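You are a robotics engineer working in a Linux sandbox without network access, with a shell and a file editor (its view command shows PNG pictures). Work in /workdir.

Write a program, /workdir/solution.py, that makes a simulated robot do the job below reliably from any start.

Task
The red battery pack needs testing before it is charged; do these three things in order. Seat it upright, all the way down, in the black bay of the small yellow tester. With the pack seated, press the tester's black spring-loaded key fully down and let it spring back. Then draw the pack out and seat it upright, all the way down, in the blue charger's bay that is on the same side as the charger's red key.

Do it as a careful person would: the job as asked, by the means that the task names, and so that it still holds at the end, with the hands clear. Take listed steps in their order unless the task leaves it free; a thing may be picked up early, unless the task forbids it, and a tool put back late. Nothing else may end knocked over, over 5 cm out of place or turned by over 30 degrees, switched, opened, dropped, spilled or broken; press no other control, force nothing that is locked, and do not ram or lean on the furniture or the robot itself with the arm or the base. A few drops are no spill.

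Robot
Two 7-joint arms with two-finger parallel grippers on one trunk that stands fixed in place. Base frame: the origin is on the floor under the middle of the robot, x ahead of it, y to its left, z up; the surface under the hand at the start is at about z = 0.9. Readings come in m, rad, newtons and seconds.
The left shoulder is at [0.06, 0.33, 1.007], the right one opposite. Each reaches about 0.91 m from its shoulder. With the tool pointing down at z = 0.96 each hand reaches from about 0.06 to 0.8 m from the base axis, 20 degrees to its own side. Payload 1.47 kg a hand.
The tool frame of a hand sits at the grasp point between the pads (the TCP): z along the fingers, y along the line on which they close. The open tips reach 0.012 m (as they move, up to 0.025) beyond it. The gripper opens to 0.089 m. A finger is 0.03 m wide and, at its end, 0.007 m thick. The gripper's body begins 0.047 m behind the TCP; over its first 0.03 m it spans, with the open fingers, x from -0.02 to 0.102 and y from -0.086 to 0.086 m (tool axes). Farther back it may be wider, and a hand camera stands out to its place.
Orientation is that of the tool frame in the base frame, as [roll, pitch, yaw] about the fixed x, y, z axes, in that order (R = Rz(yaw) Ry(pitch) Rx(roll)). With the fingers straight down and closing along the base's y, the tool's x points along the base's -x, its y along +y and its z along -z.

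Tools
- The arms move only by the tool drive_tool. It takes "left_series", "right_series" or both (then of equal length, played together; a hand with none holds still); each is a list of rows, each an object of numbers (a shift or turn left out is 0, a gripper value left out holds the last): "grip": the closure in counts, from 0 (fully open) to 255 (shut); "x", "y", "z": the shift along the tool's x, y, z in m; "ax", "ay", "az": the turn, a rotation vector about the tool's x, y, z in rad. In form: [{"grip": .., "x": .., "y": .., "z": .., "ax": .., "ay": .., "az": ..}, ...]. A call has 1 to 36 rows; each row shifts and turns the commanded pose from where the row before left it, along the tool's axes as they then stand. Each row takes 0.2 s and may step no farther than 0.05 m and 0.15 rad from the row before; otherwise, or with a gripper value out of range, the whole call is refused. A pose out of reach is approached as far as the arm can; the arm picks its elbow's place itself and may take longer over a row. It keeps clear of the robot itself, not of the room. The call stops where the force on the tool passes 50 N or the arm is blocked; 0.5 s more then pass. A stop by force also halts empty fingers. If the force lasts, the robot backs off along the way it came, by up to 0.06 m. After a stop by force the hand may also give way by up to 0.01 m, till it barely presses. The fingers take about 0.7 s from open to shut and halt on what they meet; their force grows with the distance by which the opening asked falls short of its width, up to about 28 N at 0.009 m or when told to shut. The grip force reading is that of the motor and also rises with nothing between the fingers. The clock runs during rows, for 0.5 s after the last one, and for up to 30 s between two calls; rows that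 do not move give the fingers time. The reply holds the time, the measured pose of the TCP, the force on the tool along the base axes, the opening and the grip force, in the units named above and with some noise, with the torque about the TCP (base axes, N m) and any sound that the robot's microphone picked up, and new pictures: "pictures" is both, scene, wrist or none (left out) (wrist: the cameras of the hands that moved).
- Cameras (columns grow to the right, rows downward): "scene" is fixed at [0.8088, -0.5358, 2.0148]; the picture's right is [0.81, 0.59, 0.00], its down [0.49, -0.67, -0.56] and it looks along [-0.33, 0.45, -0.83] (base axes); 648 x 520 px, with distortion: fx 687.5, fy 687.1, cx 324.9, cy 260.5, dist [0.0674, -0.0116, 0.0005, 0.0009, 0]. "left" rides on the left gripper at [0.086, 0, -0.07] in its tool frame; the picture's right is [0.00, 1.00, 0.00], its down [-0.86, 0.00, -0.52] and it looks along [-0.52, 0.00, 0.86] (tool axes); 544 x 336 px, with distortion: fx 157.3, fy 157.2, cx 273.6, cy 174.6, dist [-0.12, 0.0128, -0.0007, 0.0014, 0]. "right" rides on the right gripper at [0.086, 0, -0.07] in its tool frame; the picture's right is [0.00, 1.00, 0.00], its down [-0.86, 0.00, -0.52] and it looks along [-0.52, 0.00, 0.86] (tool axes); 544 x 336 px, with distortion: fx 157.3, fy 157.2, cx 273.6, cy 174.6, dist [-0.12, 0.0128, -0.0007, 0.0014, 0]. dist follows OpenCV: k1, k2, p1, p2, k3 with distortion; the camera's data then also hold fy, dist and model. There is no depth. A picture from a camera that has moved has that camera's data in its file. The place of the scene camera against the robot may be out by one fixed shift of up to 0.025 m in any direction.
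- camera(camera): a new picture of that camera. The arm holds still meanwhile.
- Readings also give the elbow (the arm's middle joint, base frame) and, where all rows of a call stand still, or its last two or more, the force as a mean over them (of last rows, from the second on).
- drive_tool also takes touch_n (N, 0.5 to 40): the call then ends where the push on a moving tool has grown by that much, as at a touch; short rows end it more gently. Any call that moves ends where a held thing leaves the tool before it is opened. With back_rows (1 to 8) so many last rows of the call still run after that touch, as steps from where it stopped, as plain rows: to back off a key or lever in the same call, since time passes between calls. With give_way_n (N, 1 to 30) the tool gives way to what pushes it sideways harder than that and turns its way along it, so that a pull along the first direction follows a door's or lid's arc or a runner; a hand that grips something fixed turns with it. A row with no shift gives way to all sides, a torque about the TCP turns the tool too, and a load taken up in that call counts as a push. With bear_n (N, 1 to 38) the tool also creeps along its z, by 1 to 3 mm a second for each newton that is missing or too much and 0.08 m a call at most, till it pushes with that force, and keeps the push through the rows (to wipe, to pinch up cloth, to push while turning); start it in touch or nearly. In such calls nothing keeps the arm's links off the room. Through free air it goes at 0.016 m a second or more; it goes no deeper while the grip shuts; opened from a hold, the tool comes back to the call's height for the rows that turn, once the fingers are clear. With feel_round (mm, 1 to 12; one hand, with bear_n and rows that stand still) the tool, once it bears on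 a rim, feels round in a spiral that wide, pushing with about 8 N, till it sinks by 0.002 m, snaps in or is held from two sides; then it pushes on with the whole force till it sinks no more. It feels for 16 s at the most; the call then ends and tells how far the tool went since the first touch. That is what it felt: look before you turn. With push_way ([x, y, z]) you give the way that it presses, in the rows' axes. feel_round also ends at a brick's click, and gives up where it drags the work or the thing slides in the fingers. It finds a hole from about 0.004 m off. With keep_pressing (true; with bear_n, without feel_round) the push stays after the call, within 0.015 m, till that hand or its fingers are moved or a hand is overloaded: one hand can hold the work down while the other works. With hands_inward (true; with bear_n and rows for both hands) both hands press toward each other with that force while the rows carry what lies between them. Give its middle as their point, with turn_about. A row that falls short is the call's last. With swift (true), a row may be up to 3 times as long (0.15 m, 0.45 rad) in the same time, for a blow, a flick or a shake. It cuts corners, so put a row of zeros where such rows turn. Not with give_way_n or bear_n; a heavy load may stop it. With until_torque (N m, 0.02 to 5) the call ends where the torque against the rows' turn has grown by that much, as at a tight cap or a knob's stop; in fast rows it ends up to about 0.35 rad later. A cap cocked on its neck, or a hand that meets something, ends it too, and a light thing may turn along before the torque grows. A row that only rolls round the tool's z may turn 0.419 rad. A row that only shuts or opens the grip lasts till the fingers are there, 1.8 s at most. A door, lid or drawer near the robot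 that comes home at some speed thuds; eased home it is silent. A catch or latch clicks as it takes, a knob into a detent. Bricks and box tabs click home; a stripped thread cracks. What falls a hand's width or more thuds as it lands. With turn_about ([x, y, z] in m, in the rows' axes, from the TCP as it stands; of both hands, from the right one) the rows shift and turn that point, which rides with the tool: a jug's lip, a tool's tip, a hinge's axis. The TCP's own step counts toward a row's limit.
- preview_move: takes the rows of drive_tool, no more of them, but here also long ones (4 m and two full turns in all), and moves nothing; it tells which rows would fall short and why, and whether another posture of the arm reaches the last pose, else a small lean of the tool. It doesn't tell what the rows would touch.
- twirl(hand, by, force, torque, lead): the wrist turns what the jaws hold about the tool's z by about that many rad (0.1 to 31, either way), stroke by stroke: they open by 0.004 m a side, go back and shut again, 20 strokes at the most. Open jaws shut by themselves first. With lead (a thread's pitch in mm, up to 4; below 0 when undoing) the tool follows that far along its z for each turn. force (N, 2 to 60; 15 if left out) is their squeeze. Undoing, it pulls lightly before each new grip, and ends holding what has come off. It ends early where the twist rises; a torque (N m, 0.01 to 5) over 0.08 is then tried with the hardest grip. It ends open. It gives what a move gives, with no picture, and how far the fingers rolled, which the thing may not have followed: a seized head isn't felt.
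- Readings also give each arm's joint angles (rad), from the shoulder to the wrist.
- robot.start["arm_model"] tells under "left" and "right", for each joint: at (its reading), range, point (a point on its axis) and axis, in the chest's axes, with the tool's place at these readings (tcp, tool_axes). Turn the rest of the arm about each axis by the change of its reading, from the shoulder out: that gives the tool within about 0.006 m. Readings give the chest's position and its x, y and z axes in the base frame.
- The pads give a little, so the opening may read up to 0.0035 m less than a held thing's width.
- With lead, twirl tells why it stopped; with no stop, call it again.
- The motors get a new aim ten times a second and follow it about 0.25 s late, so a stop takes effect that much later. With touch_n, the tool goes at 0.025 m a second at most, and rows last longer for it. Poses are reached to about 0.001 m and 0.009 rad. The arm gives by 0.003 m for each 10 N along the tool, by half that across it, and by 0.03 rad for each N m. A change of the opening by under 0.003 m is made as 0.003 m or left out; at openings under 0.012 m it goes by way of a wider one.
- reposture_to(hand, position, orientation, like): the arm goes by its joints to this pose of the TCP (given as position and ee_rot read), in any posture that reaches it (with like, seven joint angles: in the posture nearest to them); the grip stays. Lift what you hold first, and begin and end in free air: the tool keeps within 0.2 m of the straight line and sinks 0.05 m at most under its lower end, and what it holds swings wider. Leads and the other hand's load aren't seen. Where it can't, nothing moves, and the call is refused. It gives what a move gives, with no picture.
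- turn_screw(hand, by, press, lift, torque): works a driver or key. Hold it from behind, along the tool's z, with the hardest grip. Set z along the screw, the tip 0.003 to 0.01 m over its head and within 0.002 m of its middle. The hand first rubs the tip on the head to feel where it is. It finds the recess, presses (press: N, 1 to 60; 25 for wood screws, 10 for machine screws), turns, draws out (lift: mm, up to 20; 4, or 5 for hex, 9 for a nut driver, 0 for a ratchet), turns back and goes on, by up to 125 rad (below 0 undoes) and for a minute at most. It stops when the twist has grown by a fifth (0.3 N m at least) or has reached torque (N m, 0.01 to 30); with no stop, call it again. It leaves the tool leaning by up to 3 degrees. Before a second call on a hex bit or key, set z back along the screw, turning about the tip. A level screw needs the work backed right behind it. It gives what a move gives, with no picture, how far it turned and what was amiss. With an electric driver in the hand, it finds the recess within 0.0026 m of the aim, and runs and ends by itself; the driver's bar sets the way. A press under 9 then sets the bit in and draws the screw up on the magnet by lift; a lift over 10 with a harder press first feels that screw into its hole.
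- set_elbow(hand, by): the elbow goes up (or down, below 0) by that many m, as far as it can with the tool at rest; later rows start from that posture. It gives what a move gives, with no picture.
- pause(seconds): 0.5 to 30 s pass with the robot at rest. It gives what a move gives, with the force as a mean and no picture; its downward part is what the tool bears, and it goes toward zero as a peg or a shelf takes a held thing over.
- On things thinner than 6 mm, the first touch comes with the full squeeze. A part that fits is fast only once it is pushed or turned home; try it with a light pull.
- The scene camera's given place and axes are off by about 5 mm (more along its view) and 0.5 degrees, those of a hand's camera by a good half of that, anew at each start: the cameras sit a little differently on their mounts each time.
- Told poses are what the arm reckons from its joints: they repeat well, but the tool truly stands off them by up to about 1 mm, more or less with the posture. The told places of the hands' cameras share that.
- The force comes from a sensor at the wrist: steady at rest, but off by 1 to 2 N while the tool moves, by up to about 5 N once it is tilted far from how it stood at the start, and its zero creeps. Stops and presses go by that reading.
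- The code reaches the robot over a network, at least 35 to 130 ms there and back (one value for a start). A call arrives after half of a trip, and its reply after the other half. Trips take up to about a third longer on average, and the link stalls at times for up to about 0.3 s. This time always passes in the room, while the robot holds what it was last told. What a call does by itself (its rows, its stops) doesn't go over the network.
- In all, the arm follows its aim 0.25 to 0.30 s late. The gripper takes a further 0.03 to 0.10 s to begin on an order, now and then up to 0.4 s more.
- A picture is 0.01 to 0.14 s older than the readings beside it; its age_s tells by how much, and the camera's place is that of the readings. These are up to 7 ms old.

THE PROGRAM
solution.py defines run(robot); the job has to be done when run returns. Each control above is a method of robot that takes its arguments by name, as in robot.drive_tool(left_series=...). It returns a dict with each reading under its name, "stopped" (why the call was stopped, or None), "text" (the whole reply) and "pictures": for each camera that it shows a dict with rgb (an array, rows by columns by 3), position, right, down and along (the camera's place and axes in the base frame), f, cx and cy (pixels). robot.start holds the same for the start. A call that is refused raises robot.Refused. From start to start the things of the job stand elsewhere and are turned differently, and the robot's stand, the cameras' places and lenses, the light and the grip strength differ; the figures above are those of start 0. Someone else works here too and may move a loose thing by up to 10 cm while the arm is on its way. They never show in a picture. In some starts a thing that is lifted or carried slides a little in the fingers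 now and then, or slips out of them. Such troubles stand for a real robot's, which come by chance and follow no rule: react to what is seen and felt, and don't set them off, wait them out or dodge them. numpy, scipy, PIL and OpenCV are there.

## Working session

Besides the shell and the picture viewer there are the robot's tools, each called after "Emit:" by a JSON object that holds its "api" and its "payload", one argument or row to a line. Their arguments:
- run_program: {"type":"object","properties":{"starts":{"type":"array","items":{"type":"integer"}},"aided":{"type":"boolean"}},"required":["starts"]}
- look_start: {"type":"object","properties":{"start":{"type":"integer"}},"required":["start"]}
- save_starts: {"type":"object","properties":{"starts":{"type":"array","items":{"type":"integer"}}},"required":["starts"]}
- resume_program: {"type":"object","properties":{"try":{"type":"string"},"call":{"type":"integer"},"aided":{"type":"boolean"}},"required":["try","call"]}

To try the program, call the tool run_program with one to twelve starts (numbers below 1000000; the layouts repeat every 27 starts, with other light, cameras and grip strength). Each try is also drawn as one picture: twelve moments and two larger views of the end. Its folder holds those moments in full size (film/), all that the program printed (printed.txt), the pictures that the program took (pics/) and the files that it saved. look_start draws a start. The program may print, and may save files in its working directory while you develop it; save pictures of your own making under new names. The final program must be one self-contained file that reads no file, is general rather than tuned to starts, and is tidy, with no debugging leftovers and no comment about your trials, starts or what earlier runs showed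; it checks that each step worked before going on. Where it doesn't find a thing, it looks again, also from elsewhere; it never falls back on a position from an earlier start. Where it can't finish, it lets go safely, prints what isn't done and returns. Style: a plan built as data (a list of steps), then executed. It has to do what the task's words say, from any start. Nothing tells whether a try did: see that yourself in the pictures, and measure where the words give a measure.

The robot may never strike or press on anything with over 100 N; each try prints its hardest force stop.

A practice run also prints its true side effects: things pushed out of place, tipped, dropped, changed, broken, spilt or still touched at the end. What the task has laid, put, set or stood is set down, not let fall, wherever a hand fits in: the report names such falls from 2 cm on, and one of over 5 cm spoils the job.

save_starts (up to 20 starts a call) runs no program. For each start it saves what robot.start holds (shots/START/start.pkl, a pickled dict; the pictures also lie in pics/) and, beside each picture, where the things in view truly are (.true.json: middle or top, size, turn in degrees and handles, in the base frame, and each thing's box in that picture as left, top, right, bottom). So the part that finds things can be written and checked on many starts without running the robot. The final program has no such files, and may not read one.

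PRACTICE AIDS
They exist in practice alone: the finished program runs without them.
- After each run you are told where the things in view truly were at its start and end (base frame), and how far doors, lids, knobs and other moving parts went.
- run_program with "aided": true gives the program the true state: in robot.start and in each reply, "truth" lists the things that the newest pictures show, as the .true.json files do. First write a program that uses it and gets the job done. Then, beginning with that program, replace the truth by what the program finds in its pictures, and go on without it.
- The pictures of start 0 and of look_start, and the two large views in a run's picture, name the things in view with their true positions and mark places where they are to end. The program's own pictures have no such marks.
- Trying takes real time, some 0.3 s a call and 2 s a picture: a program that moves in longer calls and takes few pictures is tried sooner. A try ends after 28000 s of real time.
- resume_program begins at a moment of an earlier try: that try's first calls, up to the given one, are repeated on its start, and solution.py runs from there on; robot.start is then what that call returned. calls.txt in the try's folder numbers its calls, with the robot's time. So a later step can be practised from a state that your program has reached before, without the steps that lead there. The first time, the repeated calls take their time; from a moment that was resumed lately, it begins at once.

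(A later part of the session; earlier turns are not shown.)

```bash
cd /workdir; cat src/40_search.py src/50_arms.py
```

```text
# ---------------------------------------------------------------- searching the bench

CELL = 5 * MM
GRID_CORNER = np.array([0.15, -0.55, BENCH_Z + CELL / 2])
GRID_SHAPE = (171, 221, 24)
GRID = GRID_CORNER.astype(np.float32) + CELL * np.moveaxis(np.indices(GRID_SHAPE, np.float32), 0, -1)


def piecewise(function, points):
    """The function's values for a great many points, worked out in pieces to save memory."""
    return np.concatenate([function(piece) for piece in np.array_split(points, 24)])


def look_up(volume, points):
    cells = np.rint((points - GRID_CORNER) / CELL).astype(int)
    inside = ((cells >= 0) & (cells < GRID_SHAPE)).all(axis=-1)
    return volume[tuple(np.moveaxis(cells * inside[..., None], -1, 0))] * inside


def probes_of(blocks):
    """For each colour, points of the shape that show in it from any side above."""
    probes = {}
    for block in (b for b in blocks if b.colour):
        points = block.points(12 * MM, 3 * MM)
        for other in (b for b in blocks if b.colour not in (None, block.colour) and b.centre[2] > block.centre[2]):
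            points = points[other.gap(points) > 5 * MM]
        probes[block.colour] = np.vstack([probes.get(block.colour, np.zeros((0, 3))), points])
    return probes


def likely_poses(name, views, count):
    """Distinct poses in which the thing would have its colours in all the views, the best first."""
    probes = probes_of(SHAPES[name])
    tints = {colour: piecewise(lambda points: np.mean([view.share(colour, points) for view in views], axis=0), GRID)
             for colour in probes}

    def likeness(places, axes):
        return np.prod([look_up(tints[colour], places[:, None] + points @ axes.T).mean(axis=1)
                        for colour, points in probes.items()], axis=0)

    headings = [turn(heading * DEG * UP) for heading in range(0, 360, 15)]
    if name == "pack":
        places = GRID.reshape(-1, 3)[np.argpartition(-tints["red"].ravel(), 2500)[:2500]]
        turns = headings[:12] + [axes @ turn(np.array(axis) * lean * DEG) for axis in ((1, 0, 0), (0, 1, 0))
                                 for lean in (90, 60, 30) for axes in headings[:12 if lean == 90 else 24]]
    else:
        places = GRID[:, :, 0].reshape(-1, 3) - CELL / 2 * UP
        places = places[np.argpartition(-piecewise(lambda some: likeness(some, np.eye(3)), places), 1000)[:1000]]
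        turns = headings
    scores = np.array([likeness(places, axes) for axes in turns])
    poses = []
    while len(poses) < count and scores.max() > 0.05:
        best_turn, best_place = np.unravel_index(scores.argmax(), scores.shape)
        poses.append(frame(places[best_place], turns[best_turn]))
        alike = [np.trace(axes.T @ turns[best_turn]) > 1 + 2 * np.cos(40 * DEG) for axes in turns]
        scores[np.ix_(alike, np.linalg.norm(places - places[best_place], axis=1) < 30 * MM)] = 0
    return poses


def aim_scene_camera(view, things):
    """Shift the scene camera so that the things, whose places are known, show in their colours."""
    shifts = np.array(list(itertools.product(np.arange(-40, 41, 3) * MM, repeat=2)))
    shifts = np.column_stack([shifts, np.zeros(len(shifts))])
    score = 0
    for thing in things:
        for colour, points in probes_of(thing.blocks).items():
            local = apply(inverse(view.camera.guess) @ view.place(thing), points)
            score += sample(view.maps[colour], view.pixels(local - shifts[:, None])).mean(axis=1)
    view.camera.pose = view.camera.guess @ frame(shifts[score.argmax()])


def clutter_heights(views, things):
    """For each column of the grid, how high something unknown may stand there: as high as no view sees past it."""
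    clear = np.zeros(GRID_SHAPE, bool)
    for view in views:
        bare = cv2.erode(cv2.medianBlur(np.maximum(view.maps["bench"], view.maps["mat"]), 5), np.ones((2, 2)))
        clear |= piecewise(lambda points: sample(bare, view.project(points)) > 127, GRID)
    front_edge = np.argmax(clear[:, :, 0].mean(axis=1) > 0.6)
    clear[:front_edge + 1] = True
    for thing in things:
        for block in thing.blocks:
            gaps = piecewise(lambda points: block.gap(apply(inverse(thing.pose), points)).min(axis=2), GRID)
            clear[gaps < 7 * MM] = True
    return BENCH_Z + CELL * np.cumprod(~clear, axis=2).sum(axis=2)


def read_label(view, pose):
    """The pack's pose, turned so that its slot is at the top and its lamp in front; None if the view can't tell."""
    if apply(inverse(pose), view.pose[:3, 3])[0] > 0:
        pose = pose @ standing((0, 0, 0), np.pi)
    strip = Block((-9.5, 0, 23.5), (0, 17, 3)).points(1 * MM)
    ends = [pose, pose @ frame(axes=turn([np.pi, 0, 0]))]
    colours = [sample(view.rgb, view.project(apply(end, strip))) for end in ends]
    darkest = [np.percentile(colour[:, 0], 25) for colour in colours]
    top = int(np.argmin(darkest))
    if not view.shows(apply(ends[top], strip), view.hands).all() or darkest[top] > 0.75 * darkest[1 - top]:
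        return None
    lit = np.percentile(colours[top][:, 1], 95) > 2 * np.percentile(colours[top][:, 1], 50) + 40
    return ends[top] if lit else ends[top] @ standing((0, 0, 0), np.pi)


def red_key_bay(views, charger):
    """The charger's bay on the side of its red key; None if the views don't show the key."""
    red = []
    for bay in CHARGER_BAYS:
        front = apply(charger.pose, Block((-41, 28 * np.sign(bay.centre[1]), 22), (0, 42, 26)).points(2 * MM))
        red.append(max(view.share("red", front).mean() for view in views))
    return CHARGER_BAYS[int(np.argmax(red))] if max(red) > 0.03 + 3 * min(red) else None
# ---------------------------------------------------------------- moving the arms

SIDES = {"left": 1, "right": -1}
ROWS_PER_CALL = 36
FULLY_OPEN = 89 * MM
SHOULDER = np.array([0.06, 0.33, 1.007])          # the left one; the right one mirrors it
WRIST = frame((0, 0, -0.247))                     # in the tool frame
EASY_REACH = 0.58                                 # from the shoulder to the wrist
EASY_POSTURE = [0.4, -0.4, 0, 2.2, 0, 0.9, 0.5]   # elbow up, and no joint near its end
LOW_ELBOW_Z = 1.1


class Setback(Exception):
    """Something did not go as it should."""


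class OutOfReach(Setback):
    """An arm fell short of where it was sent."""


def strain(side, tool):
    """How far past an easy reach the arm has to stretch for this pose."""
    return max(0.0, np.linalg.norm((tool @ WRIST)[:3, 3] - SHOULDER * (1, SIDES[side], 1)) - EASY_REACH)


def leg(start, goal, stride, sweep=0.12, swivel=None):
    """Poses on the straight way to the goal; `swivel` is the turn about the vertical, the short one by default."""
    if swivel is None:
        swivel = wrapped(heading_of(goal) - heading_of(start))
    rest = step_between(standing((0, 0, 0), swivel) @ start, goal)[3:]
    count = int(np.ceil(max(distance(start, goal) / stride, (abs(swivel) + np.linalg.norm(rest)) / sweep, 1)))
    return [frame(start[:3, 3] + share * (goal - start)[:3, 3],
                  turn(share * swivel * UP) @ start[:3, :3] @ turn(share * rest))
            for share in np.arange(1, count + 1) / count]


def rows_along(poses):
    return [dict(zip(("x", "y", "z", "ax", "ay", "az"), map(float, step_between(first, second))))
            for first, second in zip(poses, poses[1:])]


class Arms:
    """The readings of the two arms and their moves, which raise a Setback where they don't come off."""

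    def __init__(self, robot):
        self.robot = robot
        self.readings = dict(robot.start)

    def tool(self, side):
        axes = Rotation.from_euler("xyz", self.readings[f"{side}_ee_rot"]).as_matrix()
        return frame(self.readings[f"{side}_position"], axes)

    def opening(self, side):
        return self.readings[f"{side}_gripper_width"]

    def elbow_height(self, side):
        return self.readings[f"{side}_elbow"][2]

    def push(self, side):
        """The upward force on the tool."""
        return self.readings[f"{side}_contact_force"][2]

    def order(self, control, **arguments):
        """Call one of the robot's controls; only a touch that was asked for may end it early."""
        try:
            reply = control(**arguments)
        except self.robot.Refused as refusal:
            raise Setback(str(refusal)) from refusal
        self.readings.update(reply)
        if reply.get("stopped") and "as much as was asked" not in reply["stopped"]:
            raise Setback(reply["stopped"])
        return reply

    def play(self, side, rows, **options):
        return self.order(self.robot.drive_tool, **{f"{side}_series": rows}, **options)

    def follow(self, side, poses, **options):
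        """Go through the poses, to the last one or to a touch that was asked for."""
        for first in range(0, len(poses), ROWS_PER_CALL):
            part = poses[first:first + ROWS_PER_CALL]
            reply = self.play(side, rows_along([self.tool(side), *part]), **options)
            if reply["stopped"]:
                break
            if "out of reach" in reply["text"] or distance(self.tool(side), part[-1]) > 20 * MM:
                raise OutOfReach(f"the {side} arm falls short of its aim")
        return reply

    def route(self, side, level, goal, then=()):
        """The way across at about the level to over the goal, if the arm can follow it and go on through `then`."""
        here = self.tool(side)
        start, end = at_least(here, level - 30 * MM), at_least(goal, level)
        model = self.robot.start["arm_model"][side]
        wrist = self.readings[f"{side}_joint angles"][-1] * -np.sign(np.dot(model["axis"][-1], model["tool_axes"][2]))
        short = wrapped(heading_of(end) - heading_of(start))
        for swivel in sorted((short, short - np.copysign(2 * np.pi, short)), key=lambda way: abs(wrist + way)):
            poses = leg(start, end, 30 * MM, swivel=swivel)
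            skip = int(np.ceil(len(poses) / (ROWS_PER_CALL - len(then))))
            sketch = [here, *poses[(len(poses) - 1) % skip::skip], *then]
            if "short" not in self.order(self.robot.preview_move, **{f"{side}_series": rows_along(sketch)})["text"]:
                return poses
        return None

    def lift(self, side, level):
        """Go straight up to the level, or as near to it as the arm can."""
        if self.tool(side)[2, 3] < level - 3 * MM:
            with contextlib.suppress(OutOfReach):
                self.move(side, at_least(self.tool(side), level))

    def fly(self, side, level, goal, then=()):
        """Go up to the level and across to over the goal; in short stages while the elbow might sink to the bench."""
        self.lift(side, level)
        self.raise_elbow(side, LOW_ELBOW_Z)
        poses = self.route(side, level, goal, then)
        if poses is None:
            raise OutOfReach(f"the {side} arm finds no way there")
        while poses:
            stage = ROWS_PER_CALL if self.elbow_height(side) > LOW_ELBOW_Z + 0.08 else 4
            self.follow(side, poses[:stage])
            del poses[:stage]
            self.raise_elbow(side, LOW_ELBOW_Z)

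    def raise_elbow(self, side, if_under=np.inf):
        if self.elbow_height(side) < if_under:
            self.order(self.robot.set_elbow, hand=side, by=0.3)

    def reposture(self, side, goal):
        self.order(self.robot.reposture_to, hand=side, position=goal[:3, 3].tolist(), like=EASY_POSTURE,
                   orientation=Rotation.from_matrix(goal[:3, :3]).as_euler("xyz").tolist())

    def move(self, side, goal, stride=20 * MM, **options):
        return self.follow(side, leg(self.tool(side), goal, stride, 0.05), **options)

    def feel(self, side, goal, touch=4.0, stride=5 * MM):
        """Go straight and gently toward the goal; whether something was met on the way."""
        return bool(self.move(side, goal, stride, touch_n=touch)["stopped"])

    def settle(self, side, goal, point=(0, 0, 0)):
        """Correct the tool till this point of it stands right over where the goal has it; whether something was met."""
        for _ in range(4):
            if np.linalg.norm((apply(goal, point) - apply(self.tool(side), point))[:2]) < 0.35 * MM:
                break
            if self.feel(side, goal, stride=2 * MM):
                return True
        return False

    def grip(self, side, opening):
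        self.play(side, [{"grip": int(np.clip(255 * (1 - opening / FULLY_OPEN), 0, 255))}])
```

```bash
cd /workdir; cat src/60_grasps.py src/70_eyes.py
```

```text
# ---------------------------------------------------------------- grasps and resting places

PAD = Block((0, 0, 5), (31, 0, 40))   # the face of a shut pad, in the tool frame
GRIP_DEPTH = 12 * MM                  # of the pads' middle under the pack's top
FINGER_ROOM = 8 * MM                  # between each open pad and the pack
STEEPEST = 63 * DEG                   # the most that the fingers lean from straight down
HANDY_PLACE = np.array([0.38, 0.0, BENCH_Z])   # where both arms work well

Grasp = namedtuple("Grasp", "tool width opening")   # the tool in the pack's frame; the pads' gap when shut and open


def half_size(attitude):
    """The pack's half measures along the axes of an attitude (one of QUARTER_TURNS, in the pack's frame)."""
    return np.abs(attitude[:3, :3]).T @ PACK.half


def grasp_of(attitude, tilt, ahead=0.0, room=FINGER_ROOM):
    """The grasp from above, for a pack that has the attitude's z upward, closing along the attitude's y."""
    half, axes = half_size(attitude), tool_axes(0, tilt)
    pad_drop = PAD.half @ np.abs(axes[2])
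    middle = np.array([ahead, 0, max(half[2] - GRIP_DEPTH, pad_drop + 4.5 * MM - half[2])])
    return Grasp(attitude @ frame(middle - axes @ PAD.centre, axes), 2 * half[1], 2 * (half[1] + room))


def held_pack(side, in_tool):
    """The pack as it lies once the pads have squared and centred it."""
    closing = np.abs(in_tool[1, :3]).argmax()
    axis = in_tool[:3, closing] * np.sign(in_tool[1, closing])
    pose = frame(in_tool[:3, 3] * (1, 0, 1), turn(np.cross(axis, (0, 1, 0))) @ in_tool[:3, :3])
    along = np.arange(3) == closing
    return Thing([PACK], pose, (*np.where(along, 0.3, (5, 5, 20)), *np.where(along, 3, 0.3)), side)


@functools.lru_cache(maxsize=64)
def hand_points(opening):
    return np.vstack([block.points(12 * MM) for block in hand_blocks(opening)])


def resting_attitudes(tool_in_pack, opening, gap):
    """The ways to set down a pack so held, with this gap under the hand; the most nearly upright first."""
    ways = []
    for attitude in QUARTER_TURNS:
        tool = inverse(attitude) @ tool_in_pack
        if tool[1, 1] < -0.9 and lean_of(tool) > np.pi - STEEPEST:
            if apply(tool, hand_points(opening))[:, 2].min() + half_size(attitude)[2] > gap:
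                ways.append(attitude)
    return sorted(ways, key=lambda attitude: -attitude[2, 2])


def rescue_grasps(pose):
    """Grasps for a pack in any pose: first the firm and easy ones with which it can be stood upright."""
    tops = [attitude for attitude in QUARTER_TURNS if (pose @ attitude)[2, 2] > 0.6]
    ranked = []
    for attitude, tilt, ahead, room in itertools.product(tops, (-45, -35, -20, 0, 10, 20, 35, 45, 55),
                                                         range(-21, 22, 7), (FINGER_ROOM, FINGER_ROOM / 2)):
        grasp = grasp_of(attitude, tilt * DEG, ahead * MM, room)
        contact = apply(grasp.tool, PAD.points(1 * MM))
        contact = contact[PACK.gap(contact) < 0]
        lean = np.pi - lean_of(pose @ grasp.tool)
        rests = resting_attitudes(grasp.tool, grasp.opening, 4 * MM)
        if rests and lean < STEEPEST and len(contact) > 130:
            lever = np.linalg.norm((pose[:3, :3] @ contact.mean(axis=0))[:2])
            firmness = min(len(contact), 400) / 400 - 20 * lever - 10 * abs(grasp.width - 0.03)
            ranked.append((10 * rests[0][2, 2] + firmness + 100 * room - 0.5 * lean - 0.2 * (tilt < 0), grasp))
    return [grasp for _, grasp in sorted(ranked, key=lambda entry: -entry[0])]


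def clearance(points, things, heights):
    """The least gap between the points and the known things, or what may stand on the bench."""
    ground = look_up(np.broadcast_to(heights[..., None], GRID_SHAPE), points * (1, 1, 0) + GRID_CORNER * UP)
    gaps = [(points[:, 2] - np.maximum(ground, BENCH_Z)).min()]
    gaps += [block.gap(apply(inverse(thing.pose), points)).min() for thing in things for block in thing.blocks]
    return min(gaps)


def open_spots(views):
    """Places on the bare bench, the handiest of those with plenty of room first."""
    ground = GRID[:, :, 0] - CELL / 2 * UP
    bare = [sample(cv2.blur(view.maps["bench"], (3, 3)), view.project(ground)) > 153 for view in views]
    room = CELL * np.max([cv2.distanceTransform(image.astype(np.uint8), cv2.DIST_L2, 5) for image in bare], axis=0)
    spots, room = ground[::6, ::6].reshape(-1, 3), room[::6, ::6].ravel()
    order = np.argsort(0.15 * np.linalg.norm(spots - HANDY_PLACE, axis=1) - np.minimum(room, 0.1))
    return spots[order][room[order] > 40 * MM]
# ---------------------------------------------------------------- keeping track of the things

SURE = 0.55            # the least agreement with the pictures at which a pose is believed
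LIKELY = 0.35          # what will do for a thing that other views bear out, or whose colours nothing else has
SEAT_SLACK = 9 * MM    # how far from its seat a seated pack may seem to be; one on the rim is twice as far


def seat_in(device, bay):
    """The pose of the pack when it is all the way down in this bay."""
    return device.pose @ frame(bay.centre + (bay.half[2] - BAY_DEPTH + PACK.half[2]) * UP)


class Eyes:
    """Takes pictures and keeps the poses of the cameras and the things in step with them."""

    def __init__(self, arms):
        self.arms = arms
        pictures = arms.robot.start["pictures"]
        self.cameras = {side: camera_of(pictures[side], side, arms.tool(side)) for side in SIDES}
        self.cameras["scene"] = camera_of(pictures["scene"])
        self.first_views = self.views_of(pictures)
        self.things, self.pads = {}, {}

    def views_of(self, pictures):
        tools = {side: self.arms.tool(side) for side in SIDES}
        openings = {side: self.arms.opening(side) for side in SIDES}
        return [View(pictures[name], camera, tools, openings)
                for name, camera in self.cameras.items() if name in pictures]

    def look(self, side, scene=False):
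        """The view of this hand's camera once the arm is at rest, and after it that of the scene camera."""
        reply = self.arms.play(side, [{}, {}], pictures="both" if scene else "wrist")
        return self.views_of({name: reply["pictures"][name] for name in [side] + ["scene"] * scene})

    def sightings(self, name, thing, views):
        others = [other for key, other in self.things.items() if key != name]
        return [Sighting(view, thing, others + ([] if thing.hand and thing.hand == view.camera.hand else view.hands))
                for view in views]

    def true_up_on_pads(self, view):
        """Fit a hand camera to the open pads in its view, if they show clearly."""
        side, before = view.camera.hand, view.camera.pose
        pads = Sighting(view, Thing(OPEN_PADS, frame(), hand=side), [Thing(PAD_BACKS, frame(), hand=side)])
        if fit([pads], [view.camera], (14, 10, 6, 3, 2)) >= SURE:
            self.pads[side] = pads
        else:
            view.camera.pose = before

    def true_up_on_things(self, views):
        """Fit the cameras and the things together; the scene camera is first aimed at the things."""
        def all_sightings(some):
            return [sighting for name, thing in self.things.items() for sighting in self.sightings(name, thing, some)]

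        scenes = [view for view in views if not view.camera.hand]
        aim_scene_camera(scenes[0], self.things.values())
        fit(all_sightings(scenes), [self.cameras["scene"]], (4, 3, 2))
        fit([*self.pads.values(), *all_sightings(views)], [*self.cameras.values(), *self.things.values()], (3, 2, 2))

    def seats(self):
        return [seat_in(self.things[name], bay) for name, bays in (("tester", [TESTER_BAY]), ("charger", CHARGER_BAYS))
                if name in self.things for bay in bays]

    def search(self, name, views):
        """Find the thing anywhere on the bench; whether it was."""
        def score(trial):
            agreed = fit(self.sightings(name, trial, views), [trial], (5, 4, 3, 2))
            return agreed * (trial.lowest() > BENCH_Z - 8 * MM)

        if name == "pack":
            trials = [Thing([PACK], pose) for pose in likely_poses(name, views, 12) + self.seats()]
        else:
            trials = [Thing(SHAPES[name], pose, RESTING) for pose in likely_poses(name, views, 5)]
        scores = [score(trial) for trial in trials]
        if max(scores, default=0) < (SURE if name == "pack" else LIKELY):
            return False
        found = trials[int(np.argmax(scores))]
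        if name == "pack":
            square = self.pack_at_rest(found.pose)
            found = square if score(square) > max(scores) - 0.15 else Thing([PACK], found.pose, ASKEW)
        self.things[name] = found
        return True

    def pack_at_rest(self, pose):
        """The free pack at about that pose, but resting squarely on the bench or in a bay."""
        attitude = max(QUARTER_TURNS, key=lambda attitude: (pose @ attitude)[2, 2])
        levels = [seat[2, 3] for seat in self.seats() if distance(seat, pose) < SEAT_SLACK]
        level = max(levels, default=BENCH_Z + half_size(attitude)[2])
        spread = np.reshape(RESTING, (2, 3)) @ np.abs(attitude[:3, :3]).T
        square = standing([*pose[:2, 3], level], heading_of(pose @ attitude)) @ inverse(attitude)
        return Thing([PACK], square, tuple(spread.ravel()))

    def track(self, name, views, others=()):
        """Refine the pose of a thing that is still about where it was; whether it is. Other views may help."""
        thing = self.things[name]
        before = thing.pose
        sightings = self.sightings(name, thing, [*views, *others])
        fit(sightings, [thing], (6, 4, 3, 2))
        if agreement(sightings[:len(views)]) < (LIKELY if others else SURE):
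            thing.pose = before
            return False
        return True

    def track_held(self, views):
        """Find how the pack now lies between the pads, where it may have slid and swung; whether it shows clearly."""
        pack = self.things["pack"]
        down = -views[0].tools[pack.hand][2, :3]
        trials, scores = [], []
        for slide, swing in ((0, 0), (8, 0), (16, 0), (24, 0), (32, 0), (24, 14), (24, -14)):
            trial = Thing([PACK], pack.guess, pack.spread, pack.hand)
            trial.pose = frame(axes=turn([0, swing * DEG, 0])) @ shifted(pack.guess, slide * MM * down)
            agreed = fit(self.sightings("pack", trial, views), [trial], (6, 4, 3, 2))
            slid, swung = abs((trial.pose - pack.guess)[:3, 3] @ down) / MM, angle(pack.guess, trial.pose) / DEG
            trials.append(trial)
            scores.append(agreed - 0.002 * slid - 0.02 * (swung / (3 + 0.4 * slid)) ** 2)   # it swings only if it slid
        if max(scores) >= 0.45:
            pack.pose = trials[int(np.argmax(scores))].pose
        return max(scores) >= 0.45
```

```bash
cd /workdir; cat src/80_worker.py src/90_plan.py
```

```text
# ---------------------------------------------------------------- the skills

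TRAVEL_Z = 1.065   # the TCP crosses the bench no lower than this
CARRY_Z = 1.005    # and what it holds no lower than this
LOOK_Z = 1.01      # the TCP's height for a close look with the fingers straight down
LOOKOUTS = ((0.48, 0.15, 1.12), (0.58, 0.12, 1.15), (0.38, 0.22, 1.14))   # of the left hand; the right one mirrors it
PARKING_PLACE = (0.30, 0.42, 1.18)
HAND_MARGIN = 2 * MM
MOST_SLIDE = 18 * MM   # of the pack in the fingers; any more, and it hangs by its edge
SEATING_TILTS = (25, 35, 46, 54)
PROBES = ((0, 0), (0, 0), (2.2, 0), (-2.2, 0), (4.4, 0), (-4.4, 0), (0, 2), (0, -2))   # mm, to find a missed bay
PAD_CORNER = np.array([-13.5, 0, 25]) * MM   # the point of the shut fingers that presses the key
KEY_FORCE = 9.0                              # N, well over what the key's spring takes


class Worker:
    """The skills that the plan is made of."""

    def __init__(self, robot):
        self.arms = Arms(robot)
        self.eyes = Eyes(self.arms)
        self.things = self.eyes.things
        self.views = self.eyes.first_views   # those that show the bench as it now is
        self.lookouts = itertools.cycle(LOOKOUTS)
        self.trued_up = False
        self.side = "left"
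        self.bays = {"tester": TESTER_BAY}
        self.grasp = None
        self.tried = []                      # the side and the tool's pose for each grasp so far

    # -- getting about

    def holding(self):
        return "pack" in self.things and self.things["pack"].hand is not None

    def level(self):
        """The height at which the working hand clears everything, with what it holds."""
        if not self.holding():
            return TRAVEL_Z
        return max(TRAVEL_Z, CARRY_Z + np.linalg.norm(apply(self.things["pack"].pose, PACK.vertices), axis=1).max())

    def reaches(self, tool):
        """Whether the working hand, once it is up, can come down to this pose from above."""
        self.rise()
        return self.arms.route(self.side, self.level(), tool, [tool]) is not None

    def fly_over(self, tool):
        self.arms.fly(self.side, self.level(), tool, [tool])

    def rise(self):
        self.arms.lift(self.side, self.level())

    def withdraw(self, side, place, tilt):
        """Take an empty hand to a place on its own side, if need be by a change of posture."""
        goal = frame(np.array(place) * (1, SIDES[side], 1), tool_axes(0, tilt))
        if distance(self.arms.tool(side), goal) < 10 * MM:
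            return
        try:
            self.arms.fly(side, TRAVEL_Z + 40 * MM, goal)
        except OutOfReach:
            self.arms.lift(side, TRAVEL_Z + 0.1)
            self.arms.reposture(side, at_least(goal, TRAVEL_Z + 0.1))

    def use(self, side):
        """Make this the working hand, with the other out of its way."""
        self.withdraw(next(other for other in SIDES if other != side), PARKING_PLACE, 0)
        self.side = side

    def sides_for(self, *poses):
        return sorted(SIDES, key=lambda side: -SIDES[side] * sum(pose[1, 3] for pose in poses))

    # -- looking

    def look(self, side, scene=False):
        views = self.eyes.look(side, scene)
        self.views += views
        return views

    def look_round(self):
        """Gather the views of all the cameras, with both hands open at the next lookout."""
        place, order = next(self.lookouts), sorted(SIDES, key=lambda side: side != self.side)
        for side in order:
            self.withdraw(side, place, 30 * DEG)
            self.arms.raise_elbow(side)
            self.arms.grip(side, FULLY_OPEN)
        views = self.look(order[0]) + self.look(order[1], scene=True)
        for side, view in zip(order, views):
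            if side not in self.eyes.pads:
                self.eyes.true_up_on_pads(view)

    def survey(self):
        """Find the tester, the charger and the pack, from other places too where one doesn't show."""
        self.things.clear()
        if not self.views:
            self.look_round()
        for looks_left in reversed(range(len(LOOKOUTS))):
            self.look_round()
            if looks_left and len(self.eyes.pads) < len(SIDES):
                continue
            views = [view for view in self.views if self.trued_up or view.camera.hand]
            if all([name in self.things or self.eyes.search(name, views) for name in ("tester", "charger", "pack")]):
                self.bays["charger"] = self.bays.get("charger") or red_key_bay(views, self.things["charger"])
                if self.bays["charger"]:
                    if not self.trued_up:
                        self.eyes.true_up_on_things(self.views)
                        self.trued_up = True
                    return
        missing = [name for name in SHAPES if name not in self.things]
        raise Setback(f"the {missing[0]} is not to be seen" if missing else "the charger's red key is not to be seen")

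    def confirm(self, name, view):
        """Refine the pose of a free thing, which has to be about where it was; a fallen one needs several views."""
        others = [other for other in self.views if other is not view and self.things[name].spread != RESTING]
        if not self.eyes.track(name, [view], others):
            raise Setback(f"the {name} is no longer where it was")

    def look_at(self, name):
        views = self.look(self.side)
        self.confirm(name, views[0])
        return views

    def study_pack(self):
        """Look at the pack's label from close by, to learn its top and its poles; whether it could be read."""
        pose = self.things["pack"].pose
        faces = sorted((pose[:3, 0], -pose[:3, 0]), key=lambda normal: -normal @ (0.3, 0, 1))
        over = [*pose[:2, 3], max(LOOK_Z, apply(pose, PACK.vertices)[:, 2].max() + 45 * MM)]
        for tilt, normal in itertools.product((0, 30 * DEG), faces):
            tool = frame(over, tool_axes(np.arctan2(normal[1], normal[0] + 0.5 * normal[2]), tilt))
            if normal[2] > -0.5 and self.reaches(tool):
                self.fly_over(tool)
                self.arms.feel(self.side, tool)
                views = self.look(self.side, scene=True)
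                if self.things["pack"].spread != RESTING or not self.eyes.track("pack", views[:1]):
                    self.eyes.search("pack", self.views)
                    self.confirm("pack", views[0])
                read = read_label(views[0], self.things["pack"].pose)
                if read is not None:
                    self.things["pack"].guess = self.things["pack"].pose = read
                    return True
        return False

    def seat_of(self, name):
        return seat_in(self.things[name], self.bays[name])

    def is_seated(self, name):
        pack, seat = self.things["pack"], self.seat_of(name)
        return not pack.hand and distance(pack.pose, seat) < SEAT_SLACK and abs(pack.pose[2, 2]) > np.cos(5 * DEG)

    # -- handling the pack

    def has_room(self, tool, grasp, heights, margin=HAND_MARGIN):
        """Whether the hand, opened as for the grasp, would stand clear of everything in this pose."""
        things = [thing for thing in self.things.values() if not thing.hand]
        return clearance(apply(tool, hand_points(grasp.opening)), things, heights) > margin

    def times_tried(self, side, grasp):
        tool = self.things["pack"].pose @ grasp.tool
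        return sum(hand == side and distance(pose, tool) < 8 * MM and angle(pose, tool) < 15 * DEG
                   for hand, pose in self.tried)

    def take(self, grasp):
        """Grip the pack and lift it clear."""
        def tool():
            return self.things["pack"].pose @ grasp.tool

        self.grasp = grasp
        self.tried.append((self.side, tool()))
        self.fly_over(tool())
        self.arms.grip(self.side, grasp.opening)
        self.look_at("pack")
        closing = tool()[:3, 1]
        ready = shifted(tool(), 40 * MM * unit(UP - closing[2] * closing))   # from here the pads slide past its faces
        self.arms.move(self.side, at_least(ready, self.arms.tool(self.side)[2, 3]))
        if not self.arms.feel(self.side, ready):
            self.arms.feel(self.side, tool())
        if distance(self.arms.tool(self.side), tool()) > 7 * MM:
            raise Setback("the fingers met something on the way down to the pack")
        if self.things["pack"].spread == RESTING:
            self.look_at("pack")
        self.arms.settle(self.side, at_least(tool(), self.arms.tool(self.side)[2, 3] - 2 * MM))
        self.things["pack"] = held_pack(self.side, inverse(self.arms.tool(self.side)) @ self.things["pack"].pose)
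        self.arms.grip(self.side, 0)
        if abs(self.arms.opening(self.side) - grasp.width) > 4 * MM:
            self.release()
            raise Setback("the fingers did not close on the pack")
        self.rise()
        self.look_at_hold()

    def look_at_hold(self):
        """Check that the pack is still in the hand, and see how it lies there."""
        views = self.look(self.side, scene=True)
        if self.arms.opening(self.side) < 12 * MM:
            raise Setback("the pack has slipped out")
        self.eyes.track_held(views)
        return views

    def release(self):
        pose = self.arms.tool(self.side) @ self.things["pack"].pose
        self.arms.grip(self.side, self.grasp.opening)
        self.things["pack"] = Thing([PACK], pose, ASKEW)
        self.rise()

    def lower(self, pose):
        """Lower the held pack from above toward this pose till it rests, and let go."""
        tool = pose @ inverse(self.things["pack"].pose)
        self.arms.move(self.side, at_least(tool, self.arms.tool(self.side)[2, 3]), 5 * MM)
        if not self.arms.feel(self.side, raised(tool, 4 * MM)):
            self.arms.feel(self.side, raised(tool, -30 * MM), stride=2 * MM)
        self.release()

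    def put_back(self):
        """Lower the held pack into the place that it was taken from, which is right under it."""
        origin = self.tried[-1][1] @ inverse(self.grasp.tool)
        if "tester" in self.things and distance(origin, self.seat_of("tester")) < SEAT_SLACK:
            self.insert("tester")
        else:
            self.lower(origin)

    def set_down(self):
        """Put the held pack on an open spot of the bench: upright if the grasp allows, and easy to take again."""
        def awkwardness(pose):
            return 3 * pose[0, 2] - pose[0, 0] + 30 * strain(self.side, at_least(pose @ tool_in_pack, self.level()))

        self.rise()
        self.look_at_hold()
        heights = clutter_heights(self.views, [thing for thing in self.things.values() if not thing.hand])
        tool_in_pack = inverse(self.things["pack"].pose)
        attitudes = resting_attitudes(tool_in_pack, self.grasp.opening, -3 * MM)
        for attitude, spot in itertools.product(attitudes, open_spots(self.views)[:8]):
            poses = [standing(spot + (half_size(attitude)[2] + 6 * MM) * UP, heading * DEG) @ inverse(attitude)
                     for heading in range(0, 360, 45)]
            for pose in sorted(poses, key=awkwardness):
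                if self.has_room(pose @ tool_in_pack, self.grasp, heights) and self.reaches(pose @ tool_in_pack):
                    self.fly_over(pose @ tool_in_pack)
                    self.look_at_hold()
                    self.lower(pose)
                    return
        raise Setback("there is no spot within reach for the pack")

    def take_for_seating(self, name, sides, heights):
        """Take the upright pack with a grasp that also reaches into this device's bay; whether there is one."""
        ways = [(side, grasp_of(frame(), tilt * DEG)) for side in sides for tilt in SEATING_TILTS]
        for side, grasp in sorted(ways, key=lambda way: self.times_tried(*way) // 2):
            tool, seated = self.things["pack"].pose @ grasp.tool, self.seat_of(name) @ grasp.tool
            farthest = shifted(at_least(seated, TRAVEL_Z + 20 * MM), (10 * MM, 0, 0))
            if self.has_room(tool, grasp, heights):
                self.use(side)
                if self.reaches(tool) and self.arms.route(side, TRAVEL_Z, farthest, [seated]):
                    self.take(grasp)
                    return True
        return False

    def take_anyhow(self, heights):
        """Take a fallen or ill-placed pack with the best grasp that has room; those already tried come last."""
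        pose = self.things["pack"].pose
        grasps = sorted(rescue_grasps(pose), key=lambda grasp: sum(self.times_tried(side, grasp) for side in SIDES))
        for margin in (HAND_MARGIN, -1 * MM):
            roomy = [grasp for grasp in grasps if self.has_room(pose @ grasp.tool, grasp, heights, margin)]
            for side in self.sides_for(pose @ roomy[0].tool @ WRIST) if roomy else ():
                self.use(side)
                out_of_reach = []
                for grasp in roomy:
                    if all(angle(grasp.tool, tool) > DEG for tool in out_of_reach):
                        if self.reaches(pose @ grasp.tool):
                            self.take(grasp)
                            return
                        out_of_reach.append(grasp.tool)
        raise Setback("the hands can't get at the pack")

    def fetch(self, name):
        """Take the pack so that it can go into this device's bay. A fallen or ill-placed pack is first stood well."""
        sides = self.sides_for(self.things["pack"].pose, self.seat_of(name))
        known = self.is_seated("tester")
        if known:
            self.things["pack"] = self.eyes.pack_at_rest(self.seat_of("tester"))
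        else:
            self.use(sides[0])
            known = self.study_pack()
        heights = clutter_heights(self.views, self.things.values())
        if not (known and lean_of(self.things["pack"].pose) < 20 * DEG and self.take_for_seating(name, sides, heights)):
            self.take_anyhow(heights)
            self.set_down()
            raise Setback("the pack had to be set down anew")
        if distance(self.things["pack"].guess, self.things["pack"].pose) > MOST_SLIDE:
            self.put_back()
            raise Setback("the pack slid too far in the fingers and was put back")

    def tool_for_bay(self, name, height=0.0, aside=(0, 0)):
        """The tool's pose that has the held pack this far over its seat in the device, and so many mm aside."""
        return self.seat_of(name) @ frame([*np.array(aside) * MM, height]) @ inverse(self.things["pack"].pose)

    def look_at_bay(self, name):
        views = self.look_at_hold()
        if not (self.eyes.track(name, views[:1]) or self.eyes.search(name, views)):
            raise Setback(f"the {name} is no longer to be seen")

    def carry_to(self, name):
        """Bring the held pack over the device's bay, with a look at the bay from short of it."""
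        self.fly_over(at_least(self.tool_for_bay(name, aside=(-60, 0)), self.level()))
        self.look_at_bay(name)
        for _ in range(3):
            self.fly_over(self.tool_for_bay(name))
            self.look_at_bay(name)
            if np.linalg.norm((self.arms.tool(self.side) - self.tool_for_bay(name))[:2, 3]) < 8 * MM:
                break

    def insert(self, name):
        """Lower the held pack from above into the device's bay till it meets the floor, and let go."""
        def height():
            return (self.arms.tool(self.side) @ self.things["pack"].pose)[2, 3] - self.seat_of(name)[2, 3]

        self.arms.feel(self.side, self.tool_for_bay(name, BAY_DEPTH + 12 * MM))
        for aside in PROBES:
            if height() < BAY_DEPTH + 8 * MM:
                self.arms.move(self.side, raised(self.arms.tool(self.side), BAY_DEPTH + 10 * MM - height()))
            self.look_at_bay(name)
            above = self.tool_for_bay(name, BAY_DEPTH + 5 * MM, aside)
            foot = apply(self.things["pack"].pose, -PACK.half[2] * UP)
            if self.arms.feel(self.side, above, stride=2 * MM) or self.arms.settle(self.side, above, foot):
                continue
            for touch in (3.5, 7.0):
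                met = self.arms.feel(self.side, raised(self.arms.tool(self.side), -height() - 8 * MM), touch, 2 * MM)
                if height() < 3 * MM and met:
                    self.release()
                    return
                if height() > BAY_DEPTH - 3 * MM:
                    break
        raise Setback(f"the pack does not go down in the {name}'s bay")

    def check_seated(self, name):
        """Look from above whether the free pack stands upright and all the way down in the device's bay."""
        views = self.look_at(name)
        self.things["pack"] = Thing([PACK], self.seat_of(name), (5, 5, 3, 1, 1, 5))
        if not (self.eyes.track("pack", views) and self.is_seated(name)):
            raise Setback(f"the pack is not seated in the {name}")

    # -- the steps

    def seat(self, name):
        if not self.is_seated(name):
            self.fetch(name)
            self.carry_to(name)
            self.insert(name)
            self.check_seated(name)

    def press_key(self):
        """Press the tester's key with a corner of the shut fingers till it clicks and stops, and let it up."""
        def tool(heading, tilt):
            top = TESTER_KEY.centre + TESTER_KEY.half[2] * UP
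            return self.things["tester"].pose @ frame(top, tool_axes(heading * DEG, tilt * DEG)) @ frame(-PAD_CORNER)

        def press(depth, stride, **options):
            reply = self.arms.move(self.side, raised(self.arms.tool(self.side), -depth), stride, **options)
            return str(reply.get("heard"))

        self.seat("tester")
        for side, way in itertools.product(self.sides_for(self.seat_of("tester"), self.arms.tool(self.side)),
                                           ((-15, 30), (-15, 45), (90, 30))):
            self.use(side)
            if self.reaches(tool(*way)):
                break
        self.fly_over(tool(*way))
        self.check_seated("tester")
        self.arms.grip(self.side, 0)
        above = raised(tool(*way), 6 * MM)
        self.arms.move(self.side, at_least(above, self.arms.tool(self.side)[2, 3]))
        if self.arms.feel(self.side, above) or self.arms.settle(self.side, above, PAD_CORNER):
            raise Setback("the fingers met something on the way down to the key")
        rest = self.arms.push(self.side)
        sounds = press(16 * MM, 2 * MM, touch_n=5)
        for _ in range(6):
            if self.arms.push(self.side) - rest < KEY_FORCE:
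                sounds += press(3 * MM, 1.5 * MM)
        down = "click" in sounds and self.arms.push(self.side) - rest >= KEY_FORCE
        self.arms.move(self.side, raised(self.arms.tool(self.side), 20 * MM), 4 * MM)
        self.rise()
        if not down:
            raise Setback("the key did not go fully down")
        self.check_seated("tester")

    def clear_hands(self):
        """Set down what is held, and take the working hand up and away."""
        self.arms.play(self.side, [{}])
        if self.holding() and self.arms.opening(self.side) > 12 * MM:
            self.set_down()
        self.things.pop("pack", None)
        self.views = []
        self.rise()
        self.withdraw(self.side, LOOKOUTS[0], 30 * DEG)

    def let_go(self):
        """On giving up: clear the hands, if need be by putting the pack back where it was taken."""
        with contextlib.suppress(Setback):
            self.clear_hands()
        with contextlib.suppress(Setback):
            if self.holding():
                self.fly_over(self.tried[-1][1])
                self.put_back()
# ---------------------------------------------------------------- the plan

Step = namedtuple("Step", "words skill arguments")

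PLAN = [
    Step("find the pack, the tester and the charger", Worker.survey, ()),
    Step("seat the pack in the tester", Worker.seat, ("tester",)),
    Step("press the tester's key", Worker.press_key, ()),
    Step("seat the pack in the charger, on the side of its red key", Worker.seat, ("charger",)),
    Step("clear the hands", Worker.clear_hands, ()),
]
ATTEMPTS = 40


def carry_out(step, worker):
    """Do the step; after a setback clear the hands, look again and begin it anew. Whether it was done."""
    for attempt in range(ATTEMPTS):
        try:
            if attempt:
                worker.clear_hands()
                worker.survey()
            step.skill(worker, *step.arguments)
            return True
        except Setback as setback:
            print(f"Setback ({step.words}): {setback}")
    return False


def run(robot):
    worker = Worker(robot)
    for index, step in enumerate(PLAN):
        if not carry_out(step, worker):
            worker.let_go()
            print("Not done: " + "; ".join(left.words for left in PLAN[index:]))
            return
    print("Done: the pack is tested and seated in the charger.")
```

```bash
cd /workdir; cat dev/tail.py dev/drop.py dev/replay.py dev/v3.py dev/v2.py dev/n.sh; cat dev/lib.py
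```

```text
# ---- development recorder (not part of the final program)
import pickle as _pickle, time as _time, traceback as _tb, sys as _sys
_TEST = globals().get('_TEST', {})
class _Rec:
    def __init__(s, robot):
        s.r, s.start, s.Refused, s.log = robot, robot.start, robot.Refused, [('start', {}, robot.start, '')]
        s.f = open('notes.txt', 'w'); s.worker = None; s.t = 0
    def note(s, *a): print(f'[{len(s.log)} {s.t}]', *a, file=s.f, flush=True)
    def __getattr__(s, name):
        def call(**kw):
            fr = _sys._getframe(1); names = []
            while fr: names.append(fr.f_code.co_name); fr = fr.f_back
            where = '>'.join(n for n in names[:names.index('carry_out') if 'carry_out' in names else 4][::-1] if n not in ('play', 'follow', 'order', 'fly_over', '<genexpr>', '<listcomp>'))
            where = where.replace('look>look', 'look')
            if _TEST.get('hook'): kw = _TEST['hook'](s, name, where, kw) or kw
            try: rep = getattr(s.r, name)(**kw)
            except s.Refused as e:
                s.log.append((name, kw, str(e), where)); s.note(where, 'REFUSED', e); raise
            s.log.append((name, kw, rep, where)); s.t = rep.get('time', s.t)
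            if name == 'preview_move':
                if 'short' in rep['text']: s.note(where, rep['text'][:170])
            else:
                h = 'left' if 'left_series' in kw or kw.get('hand') == 'left' else 'right'
                s.note(where, h[0], np.round(np.array(rep[h + '_position']) * 1000, 1), 'F', rep[h + '_contact_force'], 'w', rep[h + '_gripper_width'], 'q7', rep[h + '_joint angles'][6], 'e', round(rep[h + '_elbow'][2], 2), rep.get('heard') or '', (rep['stopped'] or '')[:70], 'SHORT' if 'out of reach' in rep['text'] and name == 'drive_tool' else '', 'LEANT' if 'leant' in rep['text'] else '')
            return rep
        return call
_run, _fit = run, fit
def run(robot):
    rec = _Rec(robot)
    def spy(name):
        f = getattr(Eyes, name)
        def g(self, *a):
            rec.worker = self; del best[:]
            out = f(self, *a); n = a[0] if isinstance(a[0], str) else 'pack'; t = self.things.get(n)
            if t is not None:
                p = self.arms.tool(t.hand) @ t.pose if t.hand else t.pose
                tr = [x for x in rec.log[-1][2].get('truth', []) if x['name'] == 'battery pack' and np.linalg.norm(np.array(x['centre']) - p[:3, 3]) < 0.04] if n == 'pack' else []
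                rec.note('   ', name, n, out, np.round(sorted(best)[::-1][:3], 2), np.round(p[:3, 3] * 1000, 1), round(heading_of(p) / DEG, 1), 'lean', round(lean_of(p) / DEG, 1), 'ASKEW' if t.spread == ASKEW else '', 'slid ' + str(np.round(step_between(t.guess, t.pose)[[0, 2, 4]] / [MM, MM, DEG], 1)) if t.hand else '', *[('TRUE', x['centre'], x['yaw'], x['tilt']) for x in tr])
            else: rec.note('   ', name, n, out, np.round(sorted(best)[::-1][:3], 2))
            return out
        setattr(Eyes, name, g)
    best = []
    _agr = agreement
    def agr2(s):
        v = _agr(s)
        if _sys._getframe(1).f_code.co_name == 'track': best[:] = [v]
        return v
    globals()['agreement'] = agr2
    def fit2(*a): best.append(_fit(*a)); return best[-1]
    globals()['fit'] = fit2
    for n in ('search', 'track', 'track_held'): spy(n)
    try: _run(rec)
    except Exception: rec.note(_tb.format_exc()); print('CRASH', _tb.format_exc()[-400:])
    finally: _pickle.dump(rec.log, open('log2.pkl', 'wb'))

def _hook(rec, name, where, kw):
    st = _TEST.setdefault('st', {})
    if not st:
        rng = np.random.default_rng(int(abs(sum(rec.start['left_position']) + rec.start['right_position'][0]) * 1e5) + int(rec.start['pictures']['scene']['position'][0]*1e5))
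        kind = rng.choice(['take>rise>lift>move', 'take>rise>lift>move', 'carry_to>fly'])
        st.update(kind=kind, n=int(rng.choice([1, 2, 2, 2] if kind != 'carry_to>fly' else [2, 3, 3, 4])), u=0.35 + 0.65 * rng.random(), seen=0)
    if name == 'drive_tool' and where.endswith(st['kind']):
        st['seen'] += 1
        if st['seen'] == st['n']:
            key = next(k for k in kw if k.endswith('series')); rows = [dict(r) for r in kw[key]]
            k = int(st['u'] * len(rows)); rows = (rows[:k + 2] + [{}, {}])[:k + 3] + [{} for _ in range(5)]
            rows[k]['grip'] = 110; rows[k + 3]['grip'] = 255
            rec.note('DROP', st, k); print('practice drop', st['kind'], st['n'], round(st['u'], 2))
            return {**kw, key: rows[:36]}
_TEST = {'hook': _hook}
"""Replays a recorded run through the present src (same replies, in order) up to a call; returns the worker."""
from lib import *
import pickle
class Stop(Exception): pass
def state(run, upto):
    """Eyes/cameras trued as in the first survey, plus views since the last clear_hands before call `upto`."""
    log=pickle.load(open(f'../runs/{run}/log2.pkl','rb'))
    class R: start=log[0][2]; Refused=ValueError
    W=Worker(R); truth={}
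    for i,(n,kw,r,w) in enumerate(log[:upto]):
        if not isinstance(r,dict) or n=='preview_move': continue
        for t in r.get('truth',[]):
            nm=t['name']
            if nm=='battery pack' and 'tester bay' in truth and np.linalg.norm(np.array(t['centre'])-np.array(truth['tester bay']['top'])-[-0.179,-0.232,-0.005])<0.012: nm='blue'
            truth[nm]=t
        if i==0: continue
        W.arms.readings.update(r)
        if 'clear_hands>rise' in w or w.endswith('clear_hands>withdraw>fly'): W.views=[]
        if r.get('pictures'):
            side='left' if 'left_series' in kw else 'right'
            V=W.eyes.views_of({c:r['pictures'][c] for c in [side,'scene'] if c in r['pictures']})
            for v in V: v.call=i+1; v.where=w
            W.views+=V; W.side=side
            if 'survey' in w and not W.trued_up:
                W.eyes.true_up_on_pads(V[0])
                if len(V)>1:
                    hv=[v for v in W.views if v.camera.hand]
                    if all([nm in W.things or W.eyes.search(nm,hv) for nm in ('tester','charger','pack')]):
                        W.bays['charger']=red_key_bay(hv,W.things['charger']); W.eyes.true_up_on_things(W.views); W.trued_up=True
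    return W,log,truth
def heights_image(H,mark=()):
    im=cv2.applyColorMap(((H-0.9)/0.12*255).astype(np.uint8)[::-1,::-1],cv2.COLORMAP_JET); im=cv2.resize(im,None,fx=4,fy=4,interpolation=0)
    for p in mark:
        c=(p-GRID_CORNER)/CELL; cv2.circle(im,(int((GRID_SHAPE[1]-.5-c[1])*4),int((GRID_SHAPE[0]-.5-c[0])*4)),1,(255,255,255),-1)
    return im
# every pack search of the recorded runs, against the truth
from replay import *
import re
for run in sys.argv[1:]:
    calls=[int(l[1:].split()[0]) for l in open(f'../runs/{run}/notes.txt') if 'search pack' in l]
    seen=set()
    for n in calls:
        W,log,truth=state(run,n); t=truth.get('battery pack')
        key=(tuple(t['centre']),W.views[-1].where)
        if key in seen or not W.trued_up: continue
        seen.add(key); W.things.pop('pack',None); sc=[]
        _fit=fit
        import lib
        def f2(*a): sc.append(_fit(*a)); return sc[-1]
        lib.fit=f2
        ok=W.eyes.search('pack',W.views); lib.fit=_fit
        if not ok: print(run,n,'NOT FOUND',t,np.round(sorted(sc)[-3:],2)); continue
        p=W.things['pack']; up=p.pose[2,:3]
        print(run,n,W.views[-1].where[-16:],'err',(p.pose[:3,3]-t['centre'])*1000,'up',up,'true',t['centre'],t['tilt'],t.get('foot_top_z'),'ASKEW' if p.spread==ASKEW else '',round(max(sc[:-1]),2),round(sc[-1],2),flush=True)
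from replay import *
run,n=sys.argv[1],int(sys.argv[2])
W,log,truth=state(run,n); print(len(W.views),truth['battery pack'])
W.things.pop('pack'); print(W.eyes.search('pack',W.views)); W.confirm('pack',W.views[-2])
rd=read_label(W.views[-2],W.things['pack'].pose); print('read',rd)
if rd is not None: W.things['pack'].pose=rd
pose=W.things['pack'].pose; H=clutter_heights(W.views,W.things.values())
for g in rescue_grasps(pose)[:14]:
    T=pose@g.tool; P=apply(T,hand_points(g.opening))
    print((T[:3,3]-pose[:3,3])*1000,'z',T[:3,2],'x',T[:3,0],round(g.opening*1000),[int(a[2,2]) for a in resting_attitudes(g.tool,g.opening,0)],'room',round(clearance(P,W.things.values(),H)*1000,1),'low',round(P[:,2].min()*1000,1))
cv2.imwrite('t.png',heights_image(H,apply(pose,PACK.vertices))[200:,150:750])
#!/bin/bash
# n.sh run from to : condensed notes between call numbers
awk -v a=$2 -v b=$3 '{n=substr($1,2)+0} n>=a && n<=b' /workdir/runs/$1/notes.txt | grep -v "settle>\|look r\|look l\|withdraw>fly\|survey>grip\|search tester\|search charger\|clear_hands [lr]\|clear_hands>rise" | sed 's/seat>//; s/fetch>//; s/ hand would fall short//; s/; another posture.*//; s/the force on the tool changed.*/touch/; s/stopped in row/row/; s/ F \[[^,]*,[^,]*, \([^]]*\)\]/ Fz \1/; s/  */ /g; s/.TRUE., //' | cut -c1-170
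import glob,sys,time
for _f in sorted(glob.glob('/workdir/src/*.py')): exec(compile(open(_f).read(),_f,'exec'))
from data import *
np.set_printoptions(precision=2,suppress=True,linewidth=200)
SC=np.repeat([MM,DEG],3)
def tool(r,h): return frame(r[h+'_position'],Rotation.from_euler('xyz',r[h+'_ee_rot']).as_matrix())
def mkview(cams,r,c):
    v=View(r['pictures'][c],cams[c],{h:tool(r,h) for h in('left','right')},{h:r[h+'_gripper_width'] for h in('left','right')}); v.name=c; return v
def mkcams(r): return {c:camera_of(r['pictures'][c],*((c,tool(r,c)) if c!='scene' else ())) for c in('left','right','scene')}
def true_poses(k):
    def dev(t,off):
        hd=(t['yaw']+90)*DEG; p=np.array(t['top'])-turn(hd*UP)@off; p[2]=0.9; return standing(p,hd)
    t=k['red']
    return {'tester':dev(k['tester bay'],[.014,.012,0]),'charger':dev(k['charger right bay'],[.008,-.026,0]),'pack':standing(t['centre'],(t['yaw']+90)*DEG)}
def true_things(k): return {n:Thing(SHAPES[n],p,RESTING) for n,p in true_poses(k).items()}
def draw(v,things,box=None,scale=4,E=(),gamma=0.7):
    im=cv2.resize((255*(v.rgb[:,:,::-1]/255)**gamma).astype(np.uint8),None,fx=scale,fy=scale,interpolation=cv2.INTER_CUBIC); allp=[]
    for t in things:
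        for b in t.blocks:
            if not b.colour: continue
            pts,px,n=v.outline(b,v.place(t))
            for q in px:
                if np.isfinite(q).all(): cv2.circle(im,tuple(((q+.5)*scale).astype(int)),1,(255,255,255),-1); allp.append(q)
    for e in E:
        for q in e.pixels: cv2.circle(im,tuple(((q+.5)*scale).astype(int)),1,(0,255,0),-1)
    if box:
        box=np.array([box,box]) if np.isscalar(box) else np.array(box)
        c=np.mean(allp,0) if allp else np.array([270,170]); x,y=np.clip(c-box/2,0,np.array(v.rgb.shape[1::-1])-box).astype(int)
        im=im[y*scale:(y+box[1])*scale,x*scale:(x+box[0])*scale]
    return np.ascontiguousarray(im)
def label(im,t): cv2.putText(im,str(t),(3,14),0,0.5,(0,255,255),1); return im
def sheet(ims,cols,path='/workdir/dev/t.png'):
    H=max(i.shape[0] for i in ims);W=max(i.shape[1] for i in ims)
    ims=[cv2.copyMakeBorder(i,0,H-i.shape[0],0,W-i.shape[1],0) for i in ims]
    while len(ims)%cols: ims.append(ims[0]*0)
    cv2.imwrite(path,np.vstack([np.hstack(ims[k:k+cols]) for k in range(0,len(ims),cols)]))
```

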